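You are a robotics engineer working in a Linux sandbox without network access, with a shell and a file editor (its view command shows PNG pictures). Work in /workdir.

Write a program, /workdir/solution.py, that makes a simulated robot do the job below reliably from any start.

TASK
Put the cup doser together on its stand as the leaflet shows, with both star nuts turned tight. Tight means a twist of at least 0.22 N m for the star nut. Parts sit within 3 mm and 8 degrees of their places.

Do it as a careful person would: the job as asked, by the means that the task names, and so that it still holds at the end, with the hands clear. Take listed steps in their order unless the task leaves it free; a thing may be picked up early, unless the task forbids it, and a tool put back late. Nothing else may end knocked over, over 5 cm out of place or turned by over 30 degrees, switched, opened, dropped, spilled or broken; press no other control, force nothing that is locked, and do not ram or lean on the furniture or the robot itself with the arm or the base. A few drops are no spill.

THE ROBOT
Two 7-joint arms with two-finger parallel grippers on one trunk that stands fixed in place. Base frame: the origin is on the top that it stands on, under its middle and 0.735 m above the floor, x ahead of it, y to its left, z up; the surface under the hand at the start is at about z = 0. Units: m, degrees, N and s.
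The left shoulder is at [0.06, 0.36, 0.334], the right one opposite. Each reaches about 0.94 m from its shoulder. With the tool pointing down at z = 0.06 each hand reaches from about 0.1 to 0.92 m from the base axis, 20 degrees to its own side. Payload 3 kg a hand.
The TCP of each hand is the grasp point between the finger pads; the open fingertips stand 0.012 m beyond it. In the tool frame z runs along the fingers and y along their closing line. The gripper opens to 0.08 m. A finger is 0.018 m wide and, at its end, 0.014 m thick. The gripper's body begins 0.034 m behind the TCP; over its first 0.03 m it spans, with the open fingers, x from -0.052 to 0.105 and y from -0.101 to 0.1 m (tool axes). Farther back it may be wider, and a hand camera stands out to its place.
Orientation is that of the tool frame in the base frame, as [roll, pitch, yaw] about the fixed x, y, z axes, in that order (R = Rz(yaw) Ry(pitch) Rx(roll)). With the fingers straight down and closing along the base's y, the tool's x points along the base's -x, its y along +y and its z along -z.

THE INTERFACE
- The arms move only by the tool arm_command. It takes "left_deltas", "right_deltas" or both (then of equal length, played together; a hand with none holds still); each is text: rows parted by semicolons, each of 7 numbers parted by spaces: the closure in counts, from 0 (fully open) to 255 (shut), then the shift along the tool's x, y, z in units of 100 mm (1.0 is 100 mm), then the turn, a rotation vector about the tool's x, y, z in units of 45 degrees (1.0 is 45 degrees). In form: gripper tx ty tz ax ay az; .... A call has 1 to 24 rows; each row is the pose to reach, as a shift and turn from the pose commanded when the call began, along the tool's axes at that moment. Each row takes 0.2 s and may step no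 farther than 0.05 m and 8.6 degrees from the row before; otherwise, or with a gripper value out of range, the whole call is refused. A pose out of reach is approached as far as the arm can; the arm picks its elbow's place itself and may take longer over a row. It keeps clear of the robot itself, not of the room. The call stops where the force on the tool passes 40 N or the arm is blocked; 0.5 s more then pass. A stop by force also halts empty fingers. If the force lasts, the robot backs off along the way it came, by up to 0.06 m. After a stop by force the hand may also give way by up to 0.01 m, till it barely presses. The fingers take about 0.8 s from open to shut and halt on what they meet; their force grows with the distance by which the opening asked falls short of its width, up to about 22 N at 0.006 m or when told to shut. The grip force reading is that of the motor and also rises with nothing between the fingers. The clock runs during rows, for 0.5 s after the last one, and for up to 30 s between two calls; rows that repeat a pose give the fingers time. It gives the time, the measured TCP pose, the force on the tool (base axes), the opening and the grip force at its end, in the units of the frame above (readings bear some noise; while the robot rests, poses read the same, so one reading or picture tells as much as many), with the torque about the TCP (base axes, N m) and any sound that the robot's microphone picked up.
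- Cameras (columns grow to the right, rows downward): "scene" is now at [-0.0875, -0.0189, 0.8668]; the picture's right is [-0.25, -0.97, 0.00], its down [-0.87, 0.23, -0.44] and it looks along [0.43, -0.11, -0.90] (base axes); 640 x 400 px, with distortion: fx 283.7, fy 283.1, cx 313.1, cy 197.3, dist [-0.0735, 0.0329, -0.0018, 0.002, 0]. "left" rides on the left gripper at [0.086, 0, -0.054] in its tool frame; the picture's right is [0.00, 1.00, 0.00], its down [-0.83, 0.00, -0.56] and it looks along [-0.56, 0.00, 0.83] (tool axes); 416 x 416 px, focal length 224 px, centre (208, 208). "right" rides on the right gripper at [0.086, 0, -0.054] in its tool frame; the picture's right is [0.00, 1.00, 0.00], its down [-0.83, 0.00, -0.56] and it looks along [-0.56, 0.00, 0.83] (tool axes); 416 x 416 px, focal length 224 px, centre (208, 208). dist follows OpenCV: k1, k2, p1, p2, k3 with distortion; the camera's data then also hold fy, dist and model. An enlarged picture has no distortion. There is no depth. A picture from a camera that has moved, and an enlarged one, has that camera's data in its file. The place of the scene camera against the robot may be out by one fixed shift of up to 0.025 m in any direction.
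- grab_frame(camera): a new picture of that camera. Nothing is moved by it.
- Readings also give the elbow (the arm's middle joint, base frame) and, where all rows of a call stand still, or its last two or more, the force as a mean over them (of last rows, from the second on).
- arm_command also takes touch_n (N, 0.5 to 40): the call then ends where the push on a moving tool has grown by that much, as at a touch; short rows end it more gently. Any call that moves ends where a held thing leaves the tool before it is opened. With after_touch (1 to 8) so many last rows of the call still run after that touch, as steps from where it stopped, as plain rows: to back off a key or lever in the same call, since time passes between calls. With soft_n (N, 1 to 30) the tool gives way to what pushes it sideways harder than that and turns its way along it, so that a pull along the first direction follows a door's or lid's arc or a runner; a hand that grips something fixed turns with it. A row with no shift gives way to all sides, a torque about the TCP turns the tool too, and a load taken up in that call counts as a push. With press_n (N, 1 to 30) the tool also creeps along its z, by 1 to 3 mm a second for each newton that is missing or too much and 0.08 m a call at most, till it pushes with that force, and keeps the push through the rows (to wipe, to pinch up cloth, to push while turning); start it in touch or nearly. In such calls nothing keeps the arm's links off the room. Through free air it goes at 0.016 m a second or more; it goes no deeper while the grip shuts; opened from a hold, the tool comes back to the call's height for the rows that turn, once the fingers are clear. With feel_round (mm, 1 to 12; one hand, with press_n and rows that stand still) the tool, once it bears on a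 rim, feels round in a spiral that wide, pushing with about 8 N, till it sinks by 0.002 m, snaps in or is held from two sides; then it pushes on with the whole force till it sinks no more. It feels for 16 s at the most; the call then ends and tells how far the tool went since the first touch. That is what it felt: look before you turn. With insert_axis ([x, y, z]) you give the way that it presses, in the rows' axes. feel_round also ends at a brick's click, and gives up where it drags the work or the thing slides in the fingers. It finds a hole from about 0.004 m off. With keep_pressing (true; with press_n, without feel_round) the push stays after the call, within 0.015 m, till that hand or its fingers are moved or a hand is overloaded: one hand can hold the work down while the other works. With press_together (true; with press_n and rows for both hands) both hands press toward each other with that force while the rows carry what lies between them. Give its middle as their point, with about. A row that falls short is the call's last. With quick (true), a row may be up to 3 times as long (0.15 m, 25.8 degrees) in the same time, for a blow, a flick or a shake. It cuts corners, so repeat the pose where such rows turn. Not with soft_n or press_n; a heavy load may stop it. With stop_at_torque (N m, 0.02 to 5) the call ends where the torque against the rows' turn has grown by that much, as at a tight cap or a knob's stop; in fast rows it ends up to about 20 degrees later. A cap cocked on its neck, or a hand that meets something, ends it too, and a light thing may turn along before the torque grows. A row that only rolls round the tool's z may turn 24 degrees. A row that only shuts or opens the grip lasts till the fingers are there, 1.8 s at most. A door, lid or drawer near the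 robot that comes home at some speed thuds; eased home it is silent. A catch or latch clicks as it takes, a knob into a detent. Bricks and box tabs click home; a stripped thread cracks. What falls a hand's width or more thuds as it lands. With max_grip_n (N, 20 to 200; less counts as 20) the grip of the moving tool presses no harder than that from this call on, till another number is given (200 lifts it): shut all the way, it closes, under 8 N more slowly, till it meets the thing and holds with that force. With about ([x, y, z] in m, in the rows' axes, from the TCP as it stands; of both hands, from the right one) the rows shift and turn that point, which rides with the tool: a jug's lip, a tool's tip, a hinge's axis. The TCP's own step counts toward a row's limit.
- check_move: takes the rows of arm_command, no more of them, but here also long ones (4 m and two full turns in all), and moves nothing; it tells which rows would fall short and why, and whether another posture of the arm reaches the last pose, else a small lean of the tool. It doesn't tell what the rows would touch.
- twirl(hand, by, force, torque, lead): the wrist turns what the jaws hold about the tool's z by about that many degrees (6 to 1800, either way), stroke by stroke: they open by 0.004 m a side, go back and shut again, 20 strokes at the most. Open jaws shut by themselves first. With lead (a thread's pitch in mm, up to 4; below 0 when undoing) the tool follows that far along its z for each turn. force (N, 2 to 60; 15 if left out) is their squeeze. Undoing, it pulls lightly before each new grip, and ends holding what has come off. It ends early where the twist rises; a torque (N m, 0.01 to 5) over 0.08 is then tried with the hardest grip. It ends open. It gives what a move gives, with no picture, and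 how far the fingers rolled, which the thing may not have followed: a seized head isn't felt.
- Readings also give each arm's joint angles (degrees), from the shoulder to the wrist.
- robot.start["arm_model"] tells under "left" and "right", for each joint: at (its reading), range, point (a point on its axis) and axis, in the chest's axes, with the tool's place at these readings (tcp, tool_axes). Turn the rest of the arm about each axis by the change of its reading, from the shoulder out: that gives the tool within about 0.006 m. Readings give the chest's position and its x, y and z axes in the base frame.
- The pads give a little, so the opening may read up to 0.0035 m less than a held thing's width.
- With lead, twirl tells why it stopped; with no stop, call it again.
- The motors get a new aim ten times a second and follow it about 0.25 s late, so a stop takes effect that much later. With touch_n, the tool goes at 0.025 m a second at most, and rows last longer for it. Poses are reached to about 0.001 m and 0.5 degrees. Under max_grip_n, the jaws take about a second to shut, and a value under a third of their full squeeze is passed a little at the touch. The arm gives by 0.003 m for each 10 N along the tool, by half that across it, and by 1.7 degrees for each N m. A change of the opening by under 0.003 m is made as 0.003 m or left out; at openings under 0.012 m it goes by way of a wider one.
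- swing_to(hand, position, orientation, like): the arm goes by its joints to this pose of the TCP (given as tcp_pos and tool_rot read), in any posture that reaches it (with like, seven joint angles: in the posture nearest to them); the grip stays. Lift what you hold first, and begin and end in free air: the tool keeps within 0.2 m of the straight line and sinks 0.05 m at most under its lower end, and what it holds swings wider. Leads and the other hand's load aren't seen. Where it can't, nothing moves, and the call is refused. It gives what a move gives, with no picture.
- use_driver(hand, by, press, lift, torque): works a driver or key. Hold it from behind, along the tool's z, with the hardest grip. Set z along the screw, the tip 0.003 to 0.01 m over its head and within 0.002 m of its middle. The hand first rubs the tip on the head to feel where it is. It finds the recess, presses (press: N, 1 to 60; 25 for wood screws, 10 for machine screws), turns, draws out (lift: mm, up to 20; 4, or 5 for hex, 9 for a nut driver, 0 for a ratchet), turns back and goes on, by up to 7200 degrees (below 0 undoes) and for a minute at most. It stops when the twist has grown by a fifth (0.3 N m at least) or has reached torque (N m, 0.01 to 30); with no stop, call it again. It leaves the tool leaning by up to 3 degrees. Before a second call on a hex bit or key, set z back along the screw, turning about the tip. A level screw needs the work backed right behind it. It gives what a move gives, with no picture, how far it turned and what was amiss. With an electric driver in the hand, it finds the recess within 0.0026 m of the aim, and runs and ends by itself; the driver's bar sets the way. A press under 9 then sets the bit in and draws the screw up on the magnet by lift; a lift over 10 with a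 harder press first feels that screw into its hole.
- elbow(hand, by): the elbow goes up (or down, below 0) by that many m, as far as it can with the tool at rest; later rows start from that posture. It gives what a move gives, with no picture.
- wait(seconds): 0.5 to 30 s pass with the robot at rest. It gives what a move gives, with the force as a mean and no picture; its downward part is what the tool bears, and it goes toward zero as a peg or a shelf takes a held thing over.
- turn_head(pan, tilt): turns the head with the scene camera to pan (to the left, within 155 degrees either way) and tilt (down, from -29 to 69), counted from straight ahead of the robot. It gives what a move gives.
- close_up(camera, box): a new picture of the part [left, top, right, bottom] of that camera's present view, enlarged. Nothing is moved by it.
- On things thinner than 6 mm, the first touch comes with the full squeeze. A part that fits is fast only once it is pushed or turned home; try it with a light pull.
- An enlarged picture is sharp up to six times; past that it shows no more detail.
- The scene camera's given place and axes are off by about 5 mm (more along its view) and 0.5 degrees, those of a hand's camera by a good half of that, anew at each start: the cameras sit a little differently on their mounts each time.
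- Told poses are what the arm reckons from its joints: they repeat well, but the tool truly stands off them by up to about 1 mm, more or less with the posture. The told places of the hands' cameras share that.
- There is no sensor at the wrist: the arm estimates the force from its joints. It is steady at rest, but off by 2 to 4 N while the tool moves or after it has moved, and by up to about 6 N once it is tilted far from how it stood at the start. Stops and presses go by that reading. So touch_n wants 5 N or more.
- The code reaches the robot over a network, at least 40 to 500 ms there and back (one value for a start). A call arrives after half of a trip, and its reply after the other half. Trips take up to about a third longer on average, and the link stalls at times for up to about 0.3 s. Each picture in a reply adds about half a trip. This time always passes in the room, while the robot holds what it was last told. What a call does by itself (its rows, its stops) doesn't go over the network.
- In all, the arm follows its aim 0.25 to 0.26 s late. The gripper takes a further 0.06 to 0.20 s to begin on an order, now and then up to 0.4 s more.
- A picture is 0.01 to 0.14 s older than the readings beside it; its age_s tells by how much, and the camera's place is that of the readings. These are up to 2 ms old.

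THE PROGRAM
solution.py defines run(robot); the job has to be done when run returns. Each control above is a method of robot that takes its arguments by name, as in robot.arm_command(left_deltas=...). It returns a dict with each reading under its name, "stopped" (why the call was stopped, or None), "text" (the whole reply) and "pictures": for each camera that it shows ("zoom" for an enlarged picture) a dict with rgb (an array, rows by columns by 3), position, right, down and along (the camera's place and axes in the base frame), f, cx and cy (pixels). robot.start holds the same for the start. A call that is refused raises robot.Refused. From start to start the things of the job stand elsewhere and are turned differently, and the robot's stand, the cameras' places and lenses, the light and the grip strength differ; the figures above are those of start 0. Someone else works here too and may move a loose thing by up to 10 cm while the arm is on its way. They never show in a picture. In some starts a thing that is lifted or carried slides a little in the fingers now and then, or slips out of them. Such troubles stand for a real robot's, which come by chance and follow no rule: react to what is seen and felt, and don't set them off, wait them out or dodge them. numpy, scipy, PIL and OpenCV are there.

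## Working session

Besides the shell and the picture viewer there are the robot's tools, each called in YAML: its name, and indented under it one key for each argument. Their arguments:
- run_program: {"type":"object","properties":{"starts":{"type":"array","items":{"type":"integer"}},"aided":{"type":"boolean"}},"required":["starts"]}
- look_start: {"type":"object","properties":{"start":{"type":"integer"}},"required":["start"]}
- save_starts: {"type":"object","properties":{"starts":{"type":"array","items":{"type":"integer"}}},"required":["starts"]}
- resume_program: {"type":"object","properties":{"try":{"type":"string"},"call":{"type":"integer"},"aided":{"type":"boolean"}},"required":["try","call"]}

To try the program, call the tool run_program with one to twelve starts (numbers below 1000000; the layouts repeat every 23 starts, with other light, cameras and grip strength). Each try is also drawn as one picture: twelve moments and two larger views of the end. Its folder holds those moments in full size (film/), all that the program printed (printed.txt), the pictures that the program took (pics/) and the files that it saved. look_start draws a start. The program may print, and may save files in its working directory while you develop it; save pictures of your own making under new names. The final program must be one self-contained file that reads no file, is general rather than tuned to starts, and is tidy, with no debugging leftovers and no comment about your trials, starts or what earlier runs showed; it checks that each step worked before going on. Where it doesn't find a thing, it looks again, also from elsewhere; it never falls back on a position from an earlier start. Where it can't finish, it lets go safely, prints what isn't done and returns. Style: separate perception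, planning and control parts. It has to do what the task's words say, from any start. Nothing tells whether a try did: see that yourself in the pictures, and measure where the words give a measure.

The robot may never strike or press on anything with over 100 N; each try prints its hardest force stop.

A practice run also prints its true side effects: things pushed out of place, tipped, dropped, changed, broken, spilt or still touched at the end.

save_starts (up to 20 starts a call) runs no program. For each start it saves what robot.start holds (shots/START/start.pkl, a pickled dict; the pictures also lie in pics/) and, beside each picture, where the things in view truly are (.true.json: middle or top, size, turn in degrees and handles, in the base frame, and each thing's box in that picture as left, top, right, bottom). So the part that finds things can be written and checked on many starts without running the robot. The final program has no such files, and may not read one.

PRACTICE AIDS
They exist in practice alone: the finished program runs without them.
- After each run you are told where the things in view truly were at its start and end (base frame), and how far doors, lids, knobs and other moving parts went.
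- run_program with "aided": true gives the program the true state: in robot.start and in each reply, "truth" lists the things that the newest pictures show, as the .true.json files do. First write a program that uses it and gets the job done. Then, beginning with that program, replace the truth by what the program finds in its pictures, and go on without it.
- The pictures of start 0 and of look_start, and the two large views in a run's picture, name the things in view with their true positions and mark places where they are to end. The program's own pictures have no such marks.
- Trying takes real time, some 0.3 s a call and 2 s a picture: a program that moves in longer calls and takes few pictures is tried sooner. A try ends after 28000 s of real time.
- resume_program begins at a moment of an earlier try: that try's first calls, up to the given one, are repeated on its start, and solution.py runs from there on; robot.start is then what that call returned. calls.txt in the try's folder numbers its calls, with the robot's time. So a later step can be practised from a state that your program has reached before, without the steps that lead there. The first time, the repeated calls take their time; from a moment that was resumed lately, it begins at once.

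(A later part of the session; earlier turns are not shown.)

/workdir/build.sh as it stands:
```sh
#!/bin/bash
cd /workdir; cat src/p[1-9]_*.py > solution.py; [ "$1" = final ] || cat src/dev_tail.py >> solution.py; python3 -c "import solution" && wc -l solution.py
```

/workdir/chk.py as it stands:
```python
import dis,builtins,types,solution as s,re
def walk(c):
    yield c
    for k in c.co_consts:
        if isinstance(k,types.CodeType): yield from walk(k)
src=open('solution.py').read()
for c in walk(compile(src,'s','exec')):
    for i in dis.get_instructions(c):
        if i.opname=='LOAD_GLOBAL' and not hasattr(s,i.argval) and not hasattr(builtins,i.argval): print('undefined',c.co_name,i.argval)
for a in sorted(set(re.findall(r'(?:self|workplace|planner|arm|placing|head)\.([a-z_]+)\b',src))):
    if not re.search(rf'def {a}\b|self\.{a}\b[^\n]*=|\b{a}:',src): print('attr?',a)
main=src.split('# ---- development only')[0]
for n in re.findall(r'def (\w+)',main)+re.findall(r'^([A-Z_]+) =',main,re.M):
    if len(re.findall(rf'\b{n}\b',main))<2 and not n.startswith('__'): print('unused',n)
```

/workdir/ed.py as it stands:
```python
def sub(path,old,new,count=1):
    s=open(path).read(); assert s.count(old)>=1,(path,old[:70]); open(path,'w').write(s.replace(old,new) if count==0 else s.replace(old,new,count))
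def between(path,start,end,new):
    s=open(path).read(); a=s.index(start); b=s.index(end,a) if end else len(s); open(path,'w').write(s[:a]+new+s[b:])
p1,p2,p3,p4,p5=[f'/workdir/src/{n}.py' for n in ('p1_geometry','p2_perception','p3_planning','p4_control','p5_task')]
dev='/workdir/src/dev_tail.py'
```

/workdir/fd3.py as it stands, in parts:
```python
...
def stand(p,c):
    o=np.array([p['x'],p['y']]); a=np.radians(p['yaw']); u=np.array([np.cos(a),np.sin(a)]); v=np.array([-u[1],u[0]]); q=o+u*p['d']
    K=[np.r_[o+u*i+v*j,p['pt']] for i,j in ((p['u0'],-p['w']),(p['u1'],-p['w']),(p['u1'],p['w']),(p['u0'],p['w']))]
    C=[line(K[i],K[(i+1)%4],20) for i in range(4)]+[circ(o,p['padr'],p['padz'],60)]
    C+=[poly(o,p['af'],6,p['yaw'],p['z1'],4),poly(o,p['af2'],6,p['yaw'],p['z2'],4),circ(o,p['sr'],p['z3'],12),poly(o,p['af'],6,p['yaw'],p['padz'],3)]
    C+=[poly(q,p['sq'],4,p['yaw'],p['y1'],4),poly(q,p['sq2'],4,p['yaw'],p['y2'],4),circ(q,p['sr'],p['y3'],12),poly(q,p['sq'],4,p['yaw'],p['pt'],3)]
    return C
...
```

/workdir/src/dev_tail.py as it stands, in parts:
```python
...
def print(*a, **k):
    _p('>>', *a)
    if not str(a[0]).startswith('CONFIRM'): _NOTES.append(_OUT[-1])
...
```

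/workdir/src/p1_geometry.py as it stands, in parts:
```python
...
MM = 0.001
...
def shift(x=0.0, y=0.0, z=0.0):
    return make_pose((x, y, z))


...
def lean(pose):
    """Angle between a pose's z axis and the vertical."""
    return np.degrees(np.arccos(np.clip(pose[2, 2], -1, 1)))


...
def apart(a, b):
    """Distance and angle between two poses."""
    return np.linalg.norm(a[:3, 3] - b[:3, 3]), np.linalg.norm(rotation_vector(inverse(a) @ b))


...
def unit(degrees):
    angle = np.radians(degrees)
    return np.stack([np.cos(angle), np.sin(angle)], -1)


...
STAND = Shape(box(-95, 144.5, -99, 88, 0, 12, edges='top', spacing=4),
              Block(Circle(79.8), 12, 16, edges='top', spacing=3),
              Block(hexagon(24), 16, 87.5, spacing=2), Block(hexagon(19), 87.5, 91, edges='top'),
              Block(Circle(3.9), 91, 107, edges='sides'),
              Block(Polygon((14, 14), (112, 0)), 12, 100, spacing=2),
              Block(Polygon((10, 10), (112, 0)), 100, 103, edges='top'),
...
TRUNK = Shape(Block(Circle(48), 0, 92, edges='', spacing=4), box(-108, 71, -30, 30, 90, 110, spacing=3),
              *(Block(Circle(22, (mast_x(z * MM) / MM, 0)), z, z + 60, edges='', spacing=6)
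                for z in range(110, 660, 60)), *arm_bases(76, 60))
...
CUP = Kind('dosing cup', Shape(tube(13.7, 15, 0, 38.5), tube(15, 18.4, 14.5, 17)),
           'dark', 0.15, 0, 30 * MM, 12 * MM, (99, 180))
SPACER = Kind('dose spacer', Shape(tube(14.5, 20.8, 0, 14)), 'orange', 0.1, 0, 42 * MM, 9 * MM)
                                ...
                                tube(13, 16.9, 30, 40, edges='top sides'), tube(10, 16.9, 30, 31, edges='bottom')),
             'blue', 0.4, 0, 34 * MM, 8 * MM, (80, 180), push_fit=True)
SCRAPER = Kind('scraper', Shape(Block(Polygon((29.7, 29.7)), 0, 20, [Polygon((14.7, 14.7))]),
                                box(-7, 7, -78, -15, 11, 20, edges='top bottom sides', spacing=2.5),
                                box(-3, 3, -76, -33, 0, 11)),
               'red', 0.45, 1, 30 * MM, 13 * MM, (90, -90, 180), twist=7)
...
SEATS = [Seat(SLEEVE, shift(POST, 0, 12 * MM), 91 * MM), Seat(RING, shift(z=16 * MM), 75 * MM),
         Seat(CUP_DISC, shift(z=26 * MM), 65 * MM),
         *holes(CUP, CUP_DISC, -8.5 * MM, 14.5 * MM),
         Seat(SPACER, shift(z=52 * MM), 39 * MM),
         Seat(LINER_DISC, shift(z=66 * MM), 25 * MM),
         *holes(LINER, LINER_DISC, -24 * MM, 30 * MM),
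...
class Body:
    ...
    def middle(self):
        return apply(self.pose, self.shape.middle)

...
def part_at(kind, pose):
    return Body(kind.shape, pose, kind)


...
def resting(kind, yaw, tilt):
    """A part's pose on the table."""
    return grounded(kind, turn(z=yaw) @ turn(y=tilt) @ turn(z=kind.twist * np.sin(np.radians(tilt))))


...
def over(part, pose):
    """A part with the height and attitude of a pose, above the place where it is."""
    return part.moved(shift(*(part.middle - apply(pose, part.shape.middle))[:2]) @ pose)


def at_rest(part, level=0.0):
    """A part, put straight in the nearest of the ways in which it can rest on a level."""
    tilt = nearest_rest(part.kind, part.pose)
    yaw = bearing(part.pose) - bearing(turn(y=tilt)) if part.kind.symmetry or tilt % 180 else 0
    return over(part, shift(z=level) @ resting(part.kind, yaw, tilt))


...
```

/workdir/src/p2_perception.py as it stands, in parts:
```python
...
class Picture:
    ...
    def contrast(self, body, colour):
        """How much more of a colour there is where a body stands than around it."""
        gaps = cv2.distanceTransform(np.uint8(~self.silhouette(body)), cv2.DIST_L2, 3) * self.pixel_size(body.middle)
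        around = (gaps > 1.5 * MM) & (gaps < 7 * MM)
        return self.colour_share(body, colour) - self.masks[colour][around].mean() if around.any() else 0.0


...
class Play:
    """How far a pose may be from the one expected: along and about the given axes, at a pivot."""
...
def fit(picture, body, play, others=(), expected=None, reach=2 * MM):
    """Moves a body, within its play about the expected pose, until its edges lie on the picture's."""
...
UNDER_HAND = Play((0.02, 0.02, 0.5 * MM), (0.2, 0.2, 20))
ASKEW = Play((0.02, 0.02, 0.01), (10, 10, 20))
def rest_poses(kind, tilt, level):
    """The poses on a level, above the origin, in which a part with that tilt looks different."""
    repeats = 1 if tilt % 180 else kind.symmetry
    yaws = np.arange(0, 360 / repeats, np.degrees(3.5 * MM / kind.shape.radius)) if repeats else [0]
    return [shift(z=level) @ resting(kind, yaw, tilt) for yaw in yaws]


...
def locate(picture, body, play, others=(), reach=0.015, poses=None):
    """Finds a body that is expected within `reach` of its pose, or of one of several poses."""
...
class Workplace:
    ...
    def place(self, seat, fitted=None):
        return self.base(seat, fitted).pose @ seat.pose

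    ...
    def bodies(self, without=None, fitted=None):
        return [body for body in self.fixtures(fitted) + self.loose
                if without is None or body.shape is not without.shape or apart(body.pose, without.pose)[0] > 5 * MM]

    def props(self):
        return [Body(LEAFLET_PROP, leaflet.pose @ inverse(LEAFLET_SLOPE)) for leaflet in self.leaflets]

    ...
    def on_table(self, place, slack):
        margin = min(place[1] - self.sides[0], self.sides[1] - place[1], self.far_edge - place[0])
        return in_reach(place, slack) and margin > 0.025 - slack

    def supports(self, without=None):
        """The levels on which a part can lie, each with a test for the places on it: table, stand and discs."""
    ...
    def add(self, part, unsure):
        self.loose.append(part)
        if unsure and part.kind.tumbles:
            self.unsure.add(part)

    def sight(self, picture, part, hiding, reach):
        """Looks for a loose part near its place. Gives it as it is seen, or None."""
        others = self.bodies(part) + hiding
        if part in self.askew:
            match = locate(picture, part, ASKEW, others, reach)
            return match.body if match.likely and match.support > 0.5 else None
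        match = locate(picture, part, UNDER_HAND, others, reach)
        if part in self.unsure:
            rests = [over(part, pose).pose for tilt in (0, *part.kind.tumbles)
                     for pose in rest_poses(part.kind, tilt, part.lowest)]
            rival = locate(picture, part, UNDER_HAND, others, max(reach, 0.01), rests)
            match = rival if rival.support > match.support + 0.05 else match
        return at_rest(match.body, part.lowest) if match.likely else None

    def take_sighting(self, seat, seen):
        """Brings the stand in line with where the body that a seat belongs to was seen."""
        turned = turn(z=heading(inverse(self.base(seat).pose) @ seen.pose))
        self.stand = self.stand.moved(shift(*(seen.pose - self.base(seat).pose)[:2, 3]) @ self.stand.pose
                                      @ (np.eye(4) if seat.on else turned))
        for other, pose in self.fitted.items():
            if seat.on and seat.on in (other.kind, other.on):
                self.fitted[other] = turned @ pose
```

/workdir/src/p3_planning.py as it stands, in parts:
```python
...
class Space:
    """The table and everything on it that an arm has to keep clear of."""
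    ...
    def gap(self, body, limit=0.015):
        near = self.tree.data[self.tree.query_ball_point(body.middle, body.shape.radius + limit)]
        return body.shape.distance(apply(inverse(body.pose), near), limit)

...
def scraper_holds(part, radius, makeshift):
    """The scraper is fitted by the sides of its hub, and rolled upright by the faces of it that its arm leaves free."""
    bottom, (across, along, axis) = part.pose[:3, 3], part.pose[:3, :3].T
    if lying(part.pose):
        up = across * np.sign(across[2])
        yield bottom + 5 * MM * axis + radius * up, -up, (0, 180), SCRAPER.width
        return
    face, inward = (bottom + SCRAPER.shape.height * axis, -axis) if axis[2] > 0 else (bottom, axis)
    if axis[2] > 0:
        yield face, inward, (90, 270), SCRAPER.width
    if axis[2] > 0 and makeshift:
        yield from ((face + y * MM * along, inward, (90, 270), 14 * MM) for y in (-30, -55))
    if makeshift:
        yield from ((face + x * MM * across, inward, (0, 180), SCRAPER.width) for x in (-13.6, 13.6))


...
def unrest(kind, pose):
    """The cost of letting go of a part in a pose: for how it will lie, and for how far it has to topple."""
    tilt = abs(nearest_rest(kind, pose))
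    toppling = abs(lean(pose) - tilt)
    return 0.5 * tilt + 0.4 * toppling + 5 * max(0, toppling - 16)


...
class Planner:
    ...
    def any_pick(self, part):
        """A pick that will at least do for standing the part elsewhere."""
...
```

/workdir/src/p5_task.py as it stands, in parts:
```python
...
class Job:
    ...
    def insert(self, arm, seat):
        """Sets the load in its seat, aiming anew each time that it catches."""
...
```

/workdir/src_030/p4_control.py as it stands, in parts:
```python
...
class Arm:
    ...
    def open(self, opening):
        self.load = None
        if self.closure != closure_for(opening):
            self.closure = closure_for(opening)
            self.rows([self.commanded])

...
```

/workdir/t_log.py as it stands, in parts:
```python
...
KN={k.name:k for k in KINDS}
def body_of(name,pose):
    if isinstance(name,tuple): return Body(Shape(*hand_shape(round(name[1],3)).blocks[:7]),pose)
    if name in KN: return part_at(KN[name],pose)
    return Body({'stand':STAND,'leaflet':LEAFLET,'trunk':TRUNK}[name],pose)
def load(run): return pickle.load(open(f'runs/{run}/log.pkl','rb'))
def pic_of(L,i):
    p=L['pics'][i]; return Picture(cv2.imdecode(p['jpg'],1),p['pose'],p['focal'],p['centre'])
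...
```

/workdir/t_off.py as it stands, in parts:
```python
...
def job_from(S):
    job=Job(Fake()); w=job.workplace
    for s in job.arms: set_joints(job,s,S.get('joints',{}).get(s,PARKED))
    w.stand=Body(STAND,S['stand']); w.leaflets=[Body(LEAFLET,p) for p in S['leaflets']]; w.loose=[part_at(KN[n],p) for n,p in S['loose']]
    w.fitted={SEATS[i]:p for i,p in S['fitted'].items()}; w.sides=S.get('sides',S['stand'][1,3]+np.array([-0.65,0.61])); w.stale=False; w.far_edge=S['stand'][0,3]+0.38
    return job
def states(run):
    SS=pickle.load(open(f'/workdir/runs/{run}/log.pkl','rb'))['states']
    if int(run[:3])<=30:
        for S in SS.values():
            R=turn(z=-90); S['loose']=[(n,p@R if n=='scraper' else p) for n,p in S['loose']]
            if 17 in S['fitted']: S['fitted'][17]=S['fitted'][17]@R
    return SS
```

View /workdir/v.png

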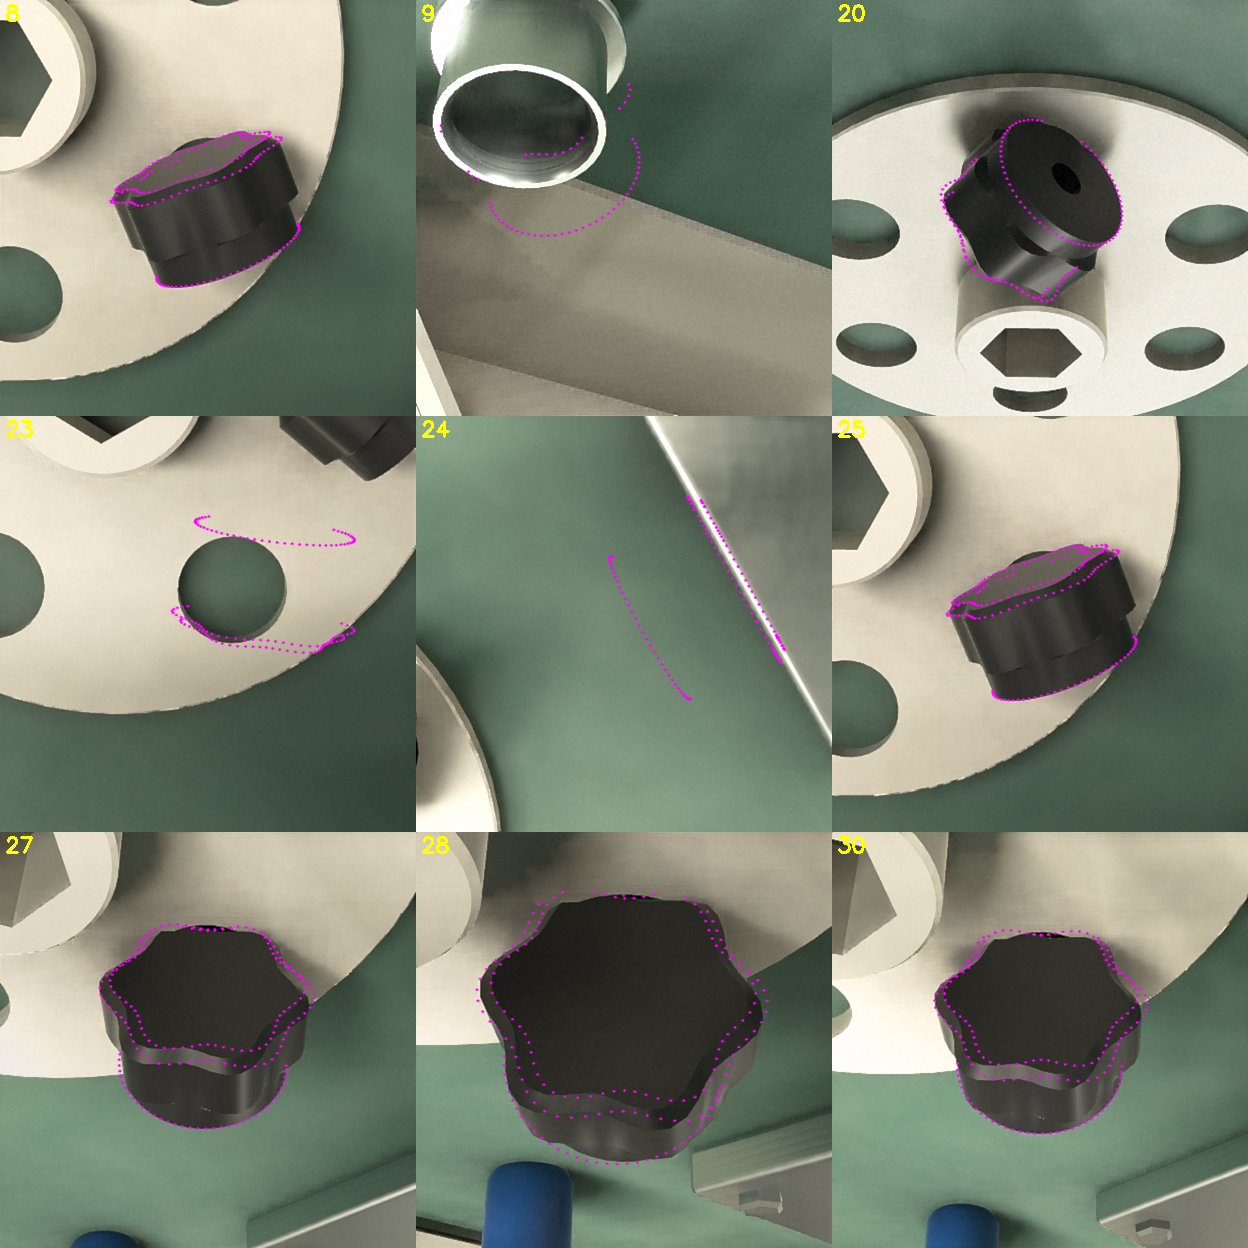

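```bash
cd /workdir; cat > t10.py <<'EOF'
"""for logged sightings of fallen parts: support with tight and with askew play"""
import sys,pickle,glob,os
exec(open('t_log.py').read().split("if __name__=='__main__'")[0])
for d in sorted(glob.glob('runs/02[2-9]_start*')+glob.glob('runs/03*_start*')):
    if not os.path.exists(d+'/log.pkl'): continue
    L=pickle.load(open(d+'/log.pkl','rb')); best={}
    if not isinstance(L,dict): continue
    for f in L['fits']:
        if f['caller']=='sight' and f['name']!='scraper' and lean(f['pose'])>45 and f['support']>0.24:
            k=(f['pic'],f['name'])
            if k not in best or f['support']>best[k]['support']: best[k]=f
    cnt={}
    for (i,n),f in best.items():
        b=part_at(KN[n],f['pose']); key=(n,tuple((b.middle[:2]*40).round())); cnt[key]=cnt.get(key,0)+1
        if cnt[key]>(6 if '034' in d else 2): continue
        pic=pic_of(L,i); oth=[body_of(*o) for o in f['others']]
        m0=fit(pic,b,UNDER_HAND,oth); m=fit(pic,b,Play((0.02,0.02,2*MM),(8,8,20)),oth); m=fit(pic,m.body,Play((0.02,0.02,2*MM),(8,8,20)),oth,expected=b.pose)
        print(d[5:],i,n,'lean %.0f'%lean(b.pose),b.middle.round(3),'sup %.2f -> %.2f'%(m0.support,m.support),'lean %.0f dz %.1f turn %.0f'%(lean(m.body.pose),(m.body.middle-b.middle)[2]*1000,apart(m.body.pose,b.pose)[1]),'dark %.2f grey %.2f'%(pic.contrast(b,'dark'),pic.contrast(b,'grey')),'L' if m0.likely else '')
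EOF
python3 t10.py | grep -v "030_start23[09].*star nut"
```

```text
022_start7 81 dosing cup lean 99 [0.3   0.253 0.017] sup 0.52 -> 0.56 lean 95 dz -1.9 turn 5 dark 0.17 grey 0.75 L
022_start7 82 dosing cup lean 99 [0.3   0.253 0.018] sup 0.60 -> 0.70 lean 95 dz -0.9 turn 4 dark 0.12 grey 0.76 L
022_start7 84 dosing cup lean 180 [0.215 0.231 0.019] sup 0.44 -> 0.45 lean 178 dz -0.2 turn 2 dark 0.53 grey 0.76 L
022_start7 84 star nut lean 180 [0.082 0.184 0.01 ] sup 0.45 -> 0.49 lean 176 dz 1.3 turn 5 dark 0.17 grey 0.18 
022_start7 85 dosing cup lean 180 [0.214 0.234 0.019] sup 0.49 -> 0.51 lean 178 dz -0.1 turn 12 dark 0.31 grey 0.67 L
022_start7 89 cup liner lean 180 [ 0.153 -0.255  0.02 ] sup 0.37 -> 0.37 lean 173 dz -1.0 turn 7 dark 0.02 grey -0.10 
022_start7 94 cup liner lean 180 [ 0.316 -0.307  0.02 ] sup 0.34 -> 0.39 lean 173 dz 0.5 turn 8 dark 0.01 grey 0.01 
022_start7 99 cup liner lean 180 [ 0.424 -0.408  0.02 ] sup 0.32 -> 0.35 lean 178 dz 1.5 turn 4 dark 0.04 grey 0.04 
022_start7 104 cup liner lean 180 [ 0.156 -0.257  0.02 ] sup 0.40 -> 0.42 lean 176 dz -1.8 turn 6 dark 0.02 grey 0.02 
022_start7 109 cup liner lean 180 [ 0.423 -0.406  0.02 ] sup 0.34 -> 0.33 lean 180 dz -0.1 turn 2 dark 0.19 grey 0.27 
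022_start7 122 cup liner lean 180 [ 0.333 -0.136  0.02 ] sup 0.27 -> 0.45 lean 163 dz 0.0 turn 17 dark -0.16 grey -0.16 
022_start7 130 cup liner lean 180 [ 0.235 -0.106  0.02 ] sup 0.28 -> 0.41 lean 162 dz -0.3 turn 18 dark -0.15 grey -0.15 
022_start7 130 star nut lean 180 [0.243 0.001 0.01 ] sup 0.28 -> 0.30 lean 176 dz 0.4 turn 4 dark 0.06 grey 0.06 
022_start7 148 star nut lean 180 [0.245 0.001 0.01 ] sup 0.35 -> 0.43 lean 175 dz 1.0 turn 5 dark 0.63 grey 0.63 
022_start7 153 star nut lean 180 [0.084 0.186 0.01 ] sup 0.39 -> 0.45 lean 176 dz 1.0 turn 4 dark 0.82 grey 0.82 
023_start2 33 dosing cup lean 180 [0.275 0.312 0.019] sup 0.48 -> 0.53 lean 178 dz 0.8 turn 3 dark 0.40 grey 0.64 L
023_start2 38 dosing cup lean 180 [0.386 0.327 0.019] sup 0.44 -> 0.46 lean 179 dz -0.1 turn 4 dark 0.46 grey 0.42 L
023_start2 43 dosing cup lean 180 [0.216 0.221 0.019] sup 0.49 -> 0.51 lean 178 dz -1.0 turn 3 dark 0.47 grey 0.68 L
023_start2 45 dosing cup lean 180 [0.216 0.221 0.019] sup 0.46 -> 0.53 lean 177 dz -0.4 turn 3 dark 0.51 grey 0.72 L
023_start2 46 dosing cup lean 180 [0.274 0.308 0.019] sup 0.44 -> 0.47 lean 176 dz -1.3 turn 15 dark 0.37 grey 0.47 L
023_start2 47 dosing cup lean 180 [0.359 0.148 0.019] sup 0.51 -> 0.55 lean 179 dz -0.4 turn 14 dark 0.32 grey 0.66 L
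023_start2 51 dosing cup lean 180 [0.569 0.207 0.019] sup 0.49 -> 0.50 lean 179 dz 0.0 turn 4 dark 0.46 grey 0.84 L
023_start2 52 dosing cup lean 180 [0.569 0.208 0.019] sup 0.46 -> 0.42 lean 178 dz -1.2 turn 3 dark 0.35 grey 0.67 L
023_start2 64 dosing cup lean 180 [0.386 0.328 0.019] sup 0.66 -> 0.67 lean 178 dz 0.0 turn 8 dark 0.62 grey 0.83 L
023_start2 77 dosing cup lean 180 [0.178 0.123 0.019] sup 0.43 -> 0.58 lean 179 dz -0.8 turn 12 dark 0.32 grey 0.66 L
023_start2 99 dosing cup lean 180 [0.36  0.089 0.019] sup 0.40 -> 0.46 lean 174 dz -0.1 turn 6 dark 0.46 grey 0.80 L
023_start2 100 dosing cup lean 180 [0.361 0.09  0.019] sup 0.40 -> 0.44 lean 178 dz 1.2 turn 2 dark 0.32 grey 0.65 L
023_start2 126 cup liner lean 180 [ 0.447 -0.469  0.02 ] sup 0.27 -> 0.31 lean 176 dz 0.3 turn 9 dark -0.04 grey -0.04 
023_start2 131 cup liner lean 180 [ 0.621 -0.52   0.02 ] sup 0.27 -> 0.32 lean 176 dz 0.7 turn 11 dark -0.12 grey -0.12 
023_start2 136 cup liner lean 180 [ 0.466 -0.556  0.02 ] sup 0.26 -> 0.27 lean 175 dz 0.1 turn 5 dark -0.18 grey -0.18 
023_start2 141 cup liner lean 180 [ 0.229 -0.225  0.02 ] sup 0.25 -> 0.31 lean 167 dz -0.1 turn 14 dark -0.11 grey -0.11 
023_start2 141 star nut lean 180 [ 0.148 -0.153  0.01 ] sup 0.33 -> 0.38 lean 175 dz -0.2 turn 6 dark 0.76 grey 0.77 
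023_start2 146 cup liner lean 180 [ 0.235 -0.559  0.02 ] sup 0.34 -> 0.37 lean 175 dz -0.2 turn 8 dark -0.01 grey -0.01 
023_start2 149 cup liner lean 180 [ 0.297 -0.324  0.02 ] sup 0.27 -> 0.28 lean 176 dz -0.6 turn 7 dark -0.00 grey -0.00 
023_start2 155 cup liner lean 180 [ 0.244 -0.552  0.02 ] sup 0.44 -> 0.60 lean 173 dz 0.4 turn 9 dark -0.06 grey -0.06 L
023_start2 168 star nut lean 180 [ 0.149 -0.154  0.01 ] sup 0.43 -> 0.44 lean 178 dz 0.3 turn 3 dark -0.01 grey 0.73 L
023_start2 174 star nut lean 180 [ 0.194 -0.066  0.01 ] sup 0.39 -> 0.39 lean 178 dz 0.9 turn 2 dark 0.73 grey 0.75 
023_start2 175 star nut lean 180 [ 0.195 -0.065  0.011] sup 0.26 -> 0.32 lean 175 dz 1.9 turn 7 dark 0.90 grey 0.95 
023_start3 79 dosing cup lean 180 [0.332 0.411 0.019] sup 0.60 -> 0.63 lean 179 dz -0.3 turn 1 dark 0.49 grey 0.72 L
023_start3 80 dosing cup lean 180 [0.331 0.409 0.019] sup 0.28 -> 0.54 lean 179 dz 3.8 turn 8 dark 0.42 grey 0.57 L
023_start3 82 dosing cup lean 180 [0.331 0.243 0.019] sup 0.48 -> 0.53 lean 173 dz -0.2 turn 7 dark 0.50 grey 0.69 L
023_start3 82 star nut lean 180 [0.208 0.217 0.01 ] sup 0.44 -> 0.43 lean 176 dz 0.4 turn 6 dark 0.73 grey 0.73 L
023_start3 83 dosing cup lean 180 [0.33  0.246 0.019] sup 0.37 -> 0.40 lean 179 dz 0.2 turn 7 dark 0.32 grey 0.57 L
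023_start3 87 dosing cup lean 180 [0.237 0.501 0.019] sup 0.31 -> 0.31 lean 178 dz -2.6 turn 2 dark 0.19 grey 0.34 L
023_start3 88 dosing cup lean 180 [0.237 0.501 0.019] sup 0.49 -> 0.53 lean 179 dz -0.1 turn 2 dark 0.46 grey 0.69 L
023_start3 91 star nut lean 180 [0.209 0.217 0.01 ] sup 0.35 -> 0.39 lean 174 dz -1.8 turn 6 dark 0.54 grey 0.54 
023_start3 104 dosing cup lean 99 [0.35  0.508 0.018] sup 0.28 -> 0.28 lean 99 dz 1.7 turn 1 dark -0.15 grey 0.43 L
023_start3 126 dosing cup lean 99 [0.35  0.508 0.018] sup 0.31 -> 0.31 lean 100 dz 1.3 turn 1 dark -0.15 grey 0.43 L
024_start10 80 dosing cup lean 99 [0.342 0.314 0.018] sup 0.59 -> 0.69 lean 95 dz -0.5 turn 5 dark 0.06 grey 0.78 L
024_start10 91 dosing cup lean 99 [0.342 0.315 0.018] sup 0.53 -> 0.65 lean 95 dz -1.7 turn 5 dark 0.01 grey 0.66 L
024_start10 95 dosing cup lean 99 [0.33  0.008 0.018] sup 0.57 -> 0.67 lean 96 dz -0.5 turn 3 dark 0.02 grey 0.54 L
024_start10 96 dosing cup lean 99 [0.33  0.008 0.018] sup 0.61 -> 0.65 lean 96 dz -0.1 turn 3 dark -0.03 grey 0.39 L
024_start10 140 cup liner lean 80 [ 0.195 -0.593  0.015] sup 0.67 -> 0.68 lean 81 dz -0.8 turn 4 dark 0.03 grey 0.03 L
024_start10 142 cup liner lean 80 [ 0.196 -0.593  0.015] sup 0.65 -> 0.65 lean 81 dz -0.6 turn 2 dark -0.03 grey -0.03 L
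024_start3 73 dosing cup lean 99 [0.01  0.079 0.018] sup 0.33 -> 0.53 lean 95 dz -0.6 turn 7 dark -0.09 grey 0.48 L
024_start3 94 dosing cup lean 99 [0.477 0.202 0.018] sup 0.35 -> 0.53 lean 95 dz 0.6 turn 5 dark -0.09 grey 0.62 L
024_start3 109 dosing cup lean 180 [0.329 0.246 0.019] sup 0.57 -> 0.47 lean 176 dz -1.3 turn 11 dark 0.45 grey 0.70 L
024_start3 111 dosing cup lean 180 [0.33  0.247 0.02 ] sup 0.47 -> 0.33 lean 179 dz -1.2 turn 2 dark 0.15 grey 0.38 L
024_start3 112 dosing cup lean 99 [0.475 0.201 0.018] sup 0.38 -> 0.59 lean 95 dz 0.5 turn 5 dark 0.00 grey 0.15 
024_start3 124 dosing cup lean 99 [0.008 0.079 0.017] sup 0.51 -> 0.56 lean 96 dz -1.4 turn 4 dark -0.26 grey 0.00 L
024_start3 128 dosing cup lean 99 [0.319 0.229 0.018] sup 0.49 -> 0.61 lean 95 dz -2.1 turn 6 dark 0.15 grey 0.64 L
024_start3 130 dosing cup lean 99 [0.32  0.229 0.017] sup 0.58 -> 0.65 lean 95 dz -0.5 turn 4 dark 0.02 grey 0.43 L
024_start3 134 dosing cup lean 180 [0.328 0.279 0.019] sup 0.27 -> 0.49 lean 178 dz -0.3 turn 10 dark 0.33 grey 0.59 L
024_start3 136 dosing cup lean 180 [0.329 0.278 0.019] sup 0.55 -> 0.44 lean 176 dz -1.2 turn 7 dark 0.47 grey 0.70 L
024_start3 148 dosing cup lean 99 [0.4   0.246 0.018] sup 0.60 -> 0.69 lean 95 dz -2.1 turn 5 dark 0.22 grey 0.62 L
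024_start3 149 dosing cup lean 99 [0.401 0.246 0.018] sup 0.58 -> 0.69 lean 95 dz -0.7 turn 4 dark 0.11 grey 0.44 L
024_start3 185 cup liner lean 80 [ 0.487 -0.357  0.015] sup 0.67 -> 0.75 lean 82 dz 0.7 turn 2 dark -0.24 grey -0.24 L
024_start3 187 cup liner lean 80 [ 0.487 -0.357  0.015] sup 0.62 -> 0.63 lean 80 dz -0.9 turn 3 dark -0.02 grey -0.02 L
024_start3 215 cup liner lean 80 [ 0.453 -0.249  0.015] sup 0.64 -> 0.70 lean 82 dz 2.6 turn 3 dark -0.05 grey -0.05 L
024_start3 217 cup liner lean 80 [ 0.453 -0.249  0.015] sup 0.63 -> 0.61 lean 82 dz -2.1 turn 2 dark 0.00 grey 0.00 L
025_start13 106 cup liner lean 80 [ 0.306 -0.669  0.015] sup 0.62 -> 0.67 lean 80 dz 2.8 turn 3 dark -0.21 grey -0.20 L
025_start13 121 cup liner lean 80 [ 0.306 -0.669  0.015] sup 0.61 -> 0.69 lean 80 dz 2.7 turn 3 dark -0.14 grey -0.14 L
025_start13 125 cup liner lean 80 [ 0.376 -0.32   0.014] sup 0.63 -> 0.66 lean 82 dz -1.7 turn 2 dark -0.12 grey -0.12 L
025_start13 126 cup liner lean 80 [ 0.377 -0.32   0.015] sup 0.65 -> 0.65 lean 80 dz -0.7 turn 1 dark -0.17 grey -0.17 L
025_start16 65 dosing cup lean 99 [0.522 0.287 0.018] sup 0.58 -> 0.58 lean 99 dz 1.0 turn 2 dark -0.08 grey 0.76 L
025_start16 67 dosing cup lean 99 [0.522 0.287 0.018] sup 0.63 -> 0.59 lean 96 dz -3.2 turn 4 dark 0.15 grey 0.78 L
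029_start103 105 cup liner lean 80 [ 0.544 -0.5    0.015] sup 0.77 -> 0.80 lean 81 dz 3.4 turn 3 dark -0.17 grey -0.17 L
029_start103 112 cup liner lean 80 [ 0.544 -0.501  0.015] sup 0.67 -> 0.67 lean 82 dz -1.9 turn 2 dark -0.21 grey -0.21 L
029_start103 132 cup liner lean 80 [ 0.208 -0.474  0.015] sup 0.67 -> 0.64 lean 78 dz 0.1 turn 2 dark -0.17 grey -0.17 L
029_start103 134 cup liner lean 80 [ 0.208 -0.474  0.015] sup 0.56 -> 0.65 lean 77 dz 5.1 turn 4 dark 0.00 grey 0.00 L
029_start103 138 cup liner lean 80 [ 0.321 -0.447  0.015] sup 0.60 -> 0.64 lean 84 dz 0.3 turn 4 dark 0.03 grey 0.03 L
029_start103 139 cup liner lean 80 [ 0.32  -0.446  0.015] sup 0.63 -> 0.67 lean 83 dz 0.9 turn 5 dark -0.06 grey -0.19 L
029_start106 90 cup liner lean 80 [ 0.538 -0.658  0.015] sup 0.72 -> 0.79 lean 82 dz 2.4 turn 3 dark -0.31 grey -0.31 L
029_start106 107 cup liner lean 80 [ 0.537 -0.658  0.015] sup 0.68 -> 0.64 lean 82 dz -2.1 turn 2 dark 0.00 grey 0.00 L
029_start106 108 cup liner lean 80 [ 0.538 -0.658  0.015] sup 0.68 -> 0.66 lean 80 dz -0.6 turn 1 dark 0.00 grey 0.01 L
029_start107 78 dosing cup lean 99 [ 0.451 -0.113  0.03 ] sup 0.29 -> 0.33 lean 97 dz 0.7 turn 2 dark 0.01 grey 0.40 
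029_start107 112 dosing cup lean 99 [ 0.451 -0.113  0.03 ] sup 0.29 -> 0.32 lean 97 dz -1.0 turn 4 dark 0.00 grey 0.39 
029_start107 113 dosing cup lean 99 [ 0.311 -0.006  0.05 ] sup 0.25 -> 0.27 lean 97 dz -1.4 turn 6 dark -0.04 grey 0.24 
029_start107 231 cup liner lean 80 [ 0.352 -0.278  0.015] sup 0.68 -> 0.73 lean 82 dz 2.1 turn 3 dark -0.09 grey -0.08 L
029_start107 233 cup liner lean 80 [ 0.351 -0.279  0.015] sup 0.64 -> 0.63 lean 82 dz -2.2 turn 2 dark 0.00 grey 0.00 L
029_start112 127 cup liner lean 80 [ 0.347 -0.401  0.016] sup 0.61 -> 0.72 lean 81 dz 4.1 turn 2 dark -0.30 grey -0.30 L
029_start112 129 cup liner lean 80 [ 0.347 -0.4    0.015] sup 0.66 -> 0.68 lean 82 dz -1.8 turn 2 dark -0.08 grey -0.08 L
030_start232 77 dosing cup lean 99 [0.163 0.209 0.018] sup 0.50 -> 0.63 lean 96 dz 0.1 turn 4 dark 0.00 grey 0.78 L
030_start232 103 dosing cup lean 98 [0.162 0.21  0.018] sup 0.55 -> 0.59 lean 97 dz 0.6 turn 4 dark 0.00 grey 0.79 L
030_start232 104 dosing cup lean 99 [0.162 0.209 0.018] sup 0.54 -> 0.63 lean 97 dz -0.1 turn 3 dark -0.00 grey 0.79 L
030_start235 30 post sleeve lean 90 [0.539 0.04  0.015] sup 0.70 -> 0.67 lean 91 dz 0.2 turn 4 dark -0.24 grey 0.41 L
030_start235 38 post sleeve lean 90 [0.539 0.04  0.015] sup 0.66 -> 0.67 lean 89 dz -0.5 turn 4 dark -0.15 grey 0.43 L
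030_start235 42 post sleeve lean 90 [ 0.309 -0.133  0.015] sup 0.69 -> 0.67 lean 89 dz 0.7 turn 6 dark -0.09 grey 0.64 L
030_start235 44 post sleeve lean 90 [ 0.309 -0.135  0.015] sup 0.74 -> 0.70 lean 89 dz -1.1 turn 1 dark -0.07 grey 0.53 L
030_start235 82 dosing cup lean 99 [0.503 0.519 0.018] sup 0.68 -> 0.69 lean 99 dz 1.3 turn 4 dark 0.15 grey 0.71 L
030_start235 90 dosing cup lean 99 [0.503 0.519 0.018] sup 0.66 -> 0.66 lean 99 dz -1.6 turn 7 dark 0.01 grey 0.60 L
030_start235 199 cup liner lean 80 [0.136 0.018 0.015] sup 0.68 -> 0.70 lean 82 dz 0.8 turn 3 dark -0.29 grey -0.29 L
030_start235 201 cup liner lean 80 [0.136 0.017 0.015] sup 0.63 -> 0.64 lean 81 dz -0.3 turn 0 dark 0.00 grey 0.02 L
030_start236 73 dosing cup lean 99 [ 0.449 -0.113  0.03 ] sup 0.29 -> 0.33 lean 96 dz -1.3 turn 6 dark -0.00 grey -0.03 
030_start236 74 dosing cup lean 99 [0.216 0.337 0.017] sup 0.54 -> 0.57 lean 95 dz -2.6 turn 4 dark 0.02 grey 0.65 L
030_start236 76 dosing cup lean 99 [0.216 0.337 0.017] sup 0.54 -> 0.65 lean 95 dz -0.2 turn 6 dark -0.07 grey 0.39 L
030_start236 89 dosing cup lean 99 [0.379 0.204 0.018] sup 0.57 -> 0.66 lean 95 dz -2.0 turn 5 dark -0.01 grey 0.54 L
030_start236 90 dosing cup lean 99 [0.379 0.204 0.018] sup 0.60 -> 0.69 lean 95 dz -1.1 turn 5 dark 0.01 grey 0.59 L
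030_start236 99 dosing cup lean 99 [0.402 0.195 0.017] sup 0.53 -> 0.72 lean 95 dz 0.5 turn 7 dark -0.18 grey 0.65 L
030_start236 101 dosing cup lean 99 [0.402 0.195 0.018] sup 0.63 -> 0.75 lean 95 dz -2.2 turn 6 dark 0.10 grey 0.61 L
030_start236 169 star nut lean 180 [0.091 0.022 0.011] sup 0.67 -> 0.68 lean 180 dz 1.3 turn 0 dark 0.78 grey 0.79 L
030_start236 171 star nut lean 180 [0.09  0.021 0.011] sup 0.75 -> 0.75 lean 180 dz 1.0 turn 0 dark 0.50 grey 0.42 L
030_start238 70 dosing cup lean 99 [0.412 0.085 0.017] sup 0.56 -> 0.69 lean 95 dz 0.9 turn 5 dark -0.17 grey 0.65 L
030_start238 72 dosing cup lean 99 [0.412 0.085 0.018] sup 0.66 -> 0.76 lean 95 dz -1.1 turn 4 dark 0.20 grey 0.62 L
030_start240 100 cup liner lean 80 [ 0.469 -0.49   0.015] sup 0.68 -> 0.74 lean 82 dz 2.3 turn 5 dark -0.19 grey -0.19 L
030_start240 107 cup liner lean 80 [ 0.468 -0.489  0.015] sup 0.67 -> 0.65 lean 82 dz -2.0 turn 3 dark -0.22 grey -0.22 L
033_start232 0 dosing cup lean 99 [0.162 0.21  0.018] sup 0.34 -> 0.34 lean 97 dz 0.7 turn 6 dark -0.01 grey 0.73 L
033_start232 1 dosing cup lean 99 [0.162 0.21  0.018] sup 0.57 -> 0.58 lean 99 dz 0.3 turn 0 dark 0.00 grey 0.79 L
033_start232 4 dosing cup lean 99 [0.313 0.075 0.018] sup 0.46 -> 0.54 lean 95 dz -2.2 turn 5 dark 0.19 grey 0.69 L
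033_start232 5 dosing cup lean 99 [0.313 0.076 0.018] sup 0.50 -> 0.59 lean 95 dz -0.7 turn 5 dark 0.06 grey 0.63 L
034_start230 8 star nut lean 90 [ 0.42  -0.425  0.023] sup 0.45 -> 0.68 lean 88 dz -1.2 turn 11 dark 0.57 grey 0.79 L
034_start230 20 star nut lean 90 [ 0.419 -0.425  0.023] sup 0.38 -> 0.68 lean 88 dz -1.1 turn 11 dark 0.75 grey 0.28 
034_start230 23 star nut lean 90 [ 0.461 -0.447  0.017] sup 0.26 -> 0.27 lean 95 dz 0.1 turn 7 dark 0.00 grey -0.06 
034_start230 24 star nut lean 90 [ 0.425 -0.345  0.017] sup 0.38 -> 0.31 lean 93 dz -0.5 turn 4 dark 0.00 grey -0.14 
034_start230 25 star nut lean 90 [ 0.42  -0.425  0.023] sup 0.46 -> 0.69 lean 88 dz -1.2 turn 11 dark 0.56 grey 0.79 L
034_start230 27 star nut lean 90 [ 0.418 -0.426  0.023] sup 0.45 -> 0.84 lean 88 dz -1.3 turn 11 dark 0.87 grey 0.83 L
034_start230 28 star nut lean 90 [ 0.418 -0.427  0.023] sup 0.39 -> 0.46 lean 86 dz -0.3 turn 7 dark 0.80 grey 0.76 
034_start230 30 star nut lean 90 [ 0.418 -0.427  0.023] sup 0.46 -> 0.79 lean 88 dz -1.3 turn 11 dark 0.90 grey 0.86 L
```

```bash
cd /workdir; cat > /tmp/e.py <<'EOF'
import sys; sys.path.insert(0,'/workdir')
from ed import *
sub(p1,"12 * MM, (99, 180))","12 * MM, (95, 180))")
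sub(p1,"8 * MM, (80, 180), push_fit=True)","8 * MM, (81, 180), push_fit=True)")
between(p2,"    def sight(self, picture, part, hiding, reach):","    def take_sighting(",'''    def sight(self, picture, part, hiding, reach):
        """Looks for a loose part near its place. Gives it as it is seen, or None."""
        others = self.bodies(part) + hiding
        if part in self.askew:
            match = locate(picture, part, ASKEW, others, reach)
            return match.body if match.likely and match.support > 0.5 else None
        match = locate(picture, part, UNDER_HAND, others, reach)
        if part in self.unsure:
            rests = [over(part, pose).pose for tilt in (0, *part.kind.tumbles)
                     for pose in rest_poses(part.kind, tilt, part.lowest)]
            rival = locate(picture, part, UNDER_HAND, others, max(reach, 0.01), rests)
            match = rival if rival.support > match.support + 0.05 else match
            tipped = locate(picture, match.body, ASKEW, others, 3 * MM)
            if not match.likely and tipped.likely and tipped.support > 0.6:
                self.askew.add(part)
                return tipped.body
        return at_rest(match.body, part.lowest) if match.likely else None

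''')
sub(p2,"""        self.loose.append(part)
        if unsure and part.kind.tumbles:
            self.unsure.add(part)
""","""        self.loose.append(part)
        if unsure:
            self.unsure.add(part)
""")
EOF
python3 /tmp/e.py; ./build.sh; python3 chk.py; (timeout 500 python3 t9.py 030_start235 17 6 3 > /tmp/a.txt &) ; timeout 500 python3 t9.py 030_start231 19 10; cat /tmp/a.txt
```

```text
2595 solution.py
180 [ 0.27 -0.46] gap 0.050 -> pick 30 w34 c54 put 54 c6 lean 96 -> pick 30 w35 c11 put 54 c3 lean 6 OK 7
180 [0.52 0.24] gap 0.050 -> pick 30 w34 c54 put 54 c4 lean 96 -> pick 17 w35 c17 put 58 c3 lean 15 OK 11
180 [0.39 0.26] gap 0.050 -> pick 30 w34 c54 put 54 c4 lean 96 -> pick 17 w35 c17 put 58 c3 lean 15 OK 22
180 [0.15 0.2 ] gap 0.050 -> pick 30 w34 c56 put 54 c3 lean 96 -> pick 30 w35 c11 put 54 c16 lean 6 OK 6
180 [0.23 0.2 ] gap 0.050 -> pick 30 w34 c55 put 54 c4 lean 96 -> pick 30 w35 c22 put 54 c3 lean 6 OK 10
90 [0.33 0.31] gap 0.050 -> pick 30 w35 c9 put 54 c4 lean 6 OK 2
90 [0.43 0.07] gap 0.032 -> pick 42 w35 c16 put 33 c3 lean 15 OK 3
180 [0.21 0.09] gap 0.050 -> pick 30 w34 c54 put 54 c15 lean 96 -> pick 17 w35 c15 put 58 c9 lean 15 OK 9
90 [0.38 0.22] gap 0.050 -> pick 24 w35 c10 put 57 c4 lean 9 OK 2
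180 [0.25 0.01] gap 0.022 -> pick 24 w34 c58 put 57 c14 lean 99 -> pick 17 w35 c15 put 58 c9 lean 15 OK 8
180 [0.24 0.38] gap 0.043 -> pick 30 w30 c62 put 60 c9 lean 90 -> pick 52 w30 c34 put 26 c6 lean 12 OK 24
90 [0.19 0.09] gap 0.003 -> pick 7 w20 c52 put 0 c3 lean 90 -> pick 68 w30 c29 put 13 c5 lean 9 OK 13
90 [ 0.49 -0.17] gap 0.050 -> pick 52 w30 c36 put 26 c3 lean 12 OK 2
180 [ 0.46 -0.09] gap 0.006 NO GRIP 0
90 [0.48 0.46] gap 0.050 -> pick 42 w30 c40 put 30 c4 lean 18 OK 2
-90 [0.26 0.32] gap 0.024 -> pick 68 w30 c30 put 13 c6 lean 9 OK 2
```

```bash
cd /workdir; cat > /tmp/e.py <<'EOF'
import sys; sys.path.insert(0,'/workdir')
from ed import *
sub(p3,"""    if axis[2] > 0:
        yield face, inward, (90, 270), SCRAPER.width
    if axis[2] > 0 and makeshift:
""","""    yield face, inward, (90, 270), SCRAPER.width
    if makeshift and axis[2] > 0:
""")
sub(p3,"""    toppling = abs(lean(pose) - tilt)
""","""    toppling = abs(lean(pose) - tilt) + (90 * abs(pose[2, 1]) if kind is SCRAPER else 0)
""")
EOF
python3 /tmp/e.py; ./build.sh; python3 chk.py; (timeout 550 python3 t9.py 030_start235 17 12 3 > /tmp/a.txt &) ; timeout 550 python3 t9.py 030_start231 17 14 5; sleep 20; cat /tmp/a.txt | tail -9
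```

```text
2594 solution.py
180 [ 0.19 -0.16] gap 0.050 -> pick 30 w30 c73 put 60 c4 lean 90 -> pick 52 w30 c33 put 26 c3 lean 12 OK 45
90 [ 0.26 -0.17] gap 0.011 -> pick 12 w30 c59 put 10 c3 lean 90 -> pick 52 w30 c33 put 26 c7 lean 12 OK 33
180 [ 0.44 -0.41] gap 0.050 -> pick 30 w30 c61 put 60 c5 lean 90 -> pick 52 w30 c35 put 26 c5 lean 12 OK 13
180 [ 0.52 -0.43] gap 0.050 -> pick 30 w30 c60 put 60 c4 lean 90 -> pick 68 w30 c33 put 13 c4 lean 9 OK 31
90 [ 0.53 -0.34] gap 0.012 -> pick 7 w20 c53 put 1 c2 lean 90 -> pick 68 w30 c32 put 13 c3 lean 9 OK 6
180 [0.16 0.04] gap 0.050 -> pick 30 w30 c60 put 60 c3 lean 90 -> pick 52 w30 c35 put 26 c5 lean 12 OK 16
-90 [ 0.53 -0.26] gap 0.009 -> pick 7 w20 c53 put 1 c3 lean 90 -> pick 68 w30 c33 put 13 c3 lean 9 OK 4
180 [0.29 0.18] gap 0.050 -> pick 30 w30 c61 put 60 c4 lean 90 -> pick 52 w30 c37 put 26 c3 lean 12 OK 36
90 [ 0.39 -0.33] gap 0.046 -> pick 7 w20 c53 put 0 c3 lean 90 -> pick 68 w30 c32 put 13 c4 lean 9 OK 9
90 [0.21 0.21] gap 0.050 -> pick 7 w30 c56 put 0 c3 lean 90 -> pick 68 w30 c32 put 13 c3 lean 9 OK 6
90 [0.23 0.11] gap 0.050 -> pick 52 w30 c39 put 26 c5 lean 12 OK 2
-90 [0.18 0.09] gap 0.050 -> pick 68 w30 c31 put 13 c3 lean 9 OK 2
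-90 [0.35 0.13] gap 0.050 -> pick 52 w30 c40 put 26 c5 lean 12 OK 2
-90 [0.41 0.23] gap 0.050 -> pick 7 w20 c51 put 0 c3 lean 90 -> pick 52 w30 c36 put 26 c3 lean 12 OK 5
180 [ 0.46 -0.09] gap 0.006 -> pick 0 w30 c95 put 0 c2 lean 180 -> pick 30 w30 c59 put 60 c5 lean 90 -> pick 52 w30 c35 put 26 c3 lean 12 OK 148
90 [0.48 0.46] gap 0.050 -> pick 42 w30 c40 put 30 c4 lean 18 OK 2
-90 [0.26 0.32] gap 0.024 -> pick 68 w30 c30 put 13 c6 lean 9 OK 2
-90 [0.23 0.4 ] gap 0.024 -> pick 68 w30 c31 put 13 c6 lean 9 OK 1
180 [ 0.52 -0.23] gap 0.050 -> pick 30 w30 c61 put 60 c6 lean 90 -> pick 52 w30 c35 put 26 c4 lean 12 OK 21
-90 [ 0.34 -0.15] gap 0.050 -> pick 42 w30 c43 put 30 c4 lean 18 OK 2
-90 [0.31 0.4 ] gap 0.050 -> pick 52 w30 c35 put 26 c4 lean 12 OK 2
90 [ 0.55 -0.15] gap 0.002 -> pick 24 w20 c54 put 18 c4 lean 90 -> pick 68 w30 c33 put 13 c3 lean 9 OK 4
-90 [0.21 0.51] gap 0.050 -> pick 42 w30 c39 put 30 c5 lean 18 OK 1
```

```bash
cd /workdir; cat > t11.py <<'EOF'
"""offline: parts that have rolled against something: is there a grip? usage: RUN SEAT n seed"""
exec(open('t_off.py').read())
SS=states(sys.argv[1]); S=next(s for s in SS.values() if s['seat']==int(sys.argv[2])); seat=SEATS[int(sys.argv[2])]; kind=seat.kind
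rng=np.random.default_rng(int(sys.argv[4])); ok=0
for trial in range(int(sys.argv[3])):
    job=job_from(S); w=job.workplace; pl=job.planner
    w.loose.remove(next(p for p in w.loose if p.kind is kind)); real=Space(w.bodies()+w.props())
    while True:
        yaw=rng.uniform(0,360); part=part_at(kind,shift(rng.uniform(0.15,0.6),w.stand.pose[1,3]+rng.uniform(-0.5,0.5))@resting(kind,yaw,kind.tumbles[0]))
        if real.gap(part)<0.004 or any(t(part.middle,0) for _,t in w.supports()[1:]): continue
        d=unit(yaw+90*rng.choice([-1,1]))
        for k in range(100):
            if real.gap(part)<0.002: break
            part.pose=shift(*d*0.002)@part.pose
        if k<99 and w.on_table(part.middle,0): break
    near=min(w.bodies()+w.props(),key=lambda b:Space([b]).gap(part,0.03)); name=near.kind.name if near.kind else {id(STAND):'stand',id(TRUNK):'trunk'}.get(id(near.shape),'leaflet')
    w.loose.append(part); pick=pl.any_pick(part)
    if pick: ok+=1
    else: print(' NO GRIP',part.middle[:2].round(2),'yaw %.0f'%yaw,name,flush=True)
print(sys.argv[1:3],kind.name,ok,'of',trial+1)
EOF
(timeout 560 python3 t11.py 030_start231 4 40 1 > /tmp/a.txt; timeout 200 python3 t11.py 030_start237 0 20 1 >> /tmp/a.txt ) & timeout 560 python3 t11.py 030_start238 12 40 2; wait; cat /tmp/a.txt
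```

```text
 NO GRIP [0.08 0.26] yaw 36 trunk
 NO GRIP [ 0.25 -0.36] yaw 147 cup liner
 NO GRIP [-0.   -0.26] yaw 115 trunk
 NO GRIP [ 0.13 -0.43] yaw 188 trunk
 NO GRIP [ 0.16 -0.33] yaw 221 trunk
 NO GRIP [ 0.14 -0.3 ] yaw 242 trunk
 NO GRIP [0.15 0.33] yaw 295 trunk
 NO GRIP [ 0.15 -0.4 ] yaw 32 trunk
 NO GRIP [0.16 0.4 ] yaw 232 trunk
 NO GRIP [ 0.15 -0.32] yaw 264 trunk
 NO GRIP [ 0.57 -0.24] yaw 131 leaflet
 NO GRIP [ 0.16 -0.38] yaw 223 trunk
 NO GRIP [0.15 0.4 ] yaw 34 trunk
['030_start238', '12'] cup liner 27 of 40
 NO GRIP [0.14 0.31] yaw 69 trunk
 NO GRIP [ 0.15 -0.31] yaw 92 trunk
 NO GRIP [0.14 0.3 ] yaw 111 trunk
 NO GRIP [ 0.12 -0.44] yaw 258 trunk
 NO GRIP [ 0.2  -0.43] yaw 139 star nut
 NO GRIP [0.57 0.08] yaw 144 leaflet
['030_start231', '4'] dosing cup 34 of 40
 NO GRIP [ 0.14 -0.28] yaw 139 cup liner
['030_start237', '0'] post sleeve 19 of 20
```

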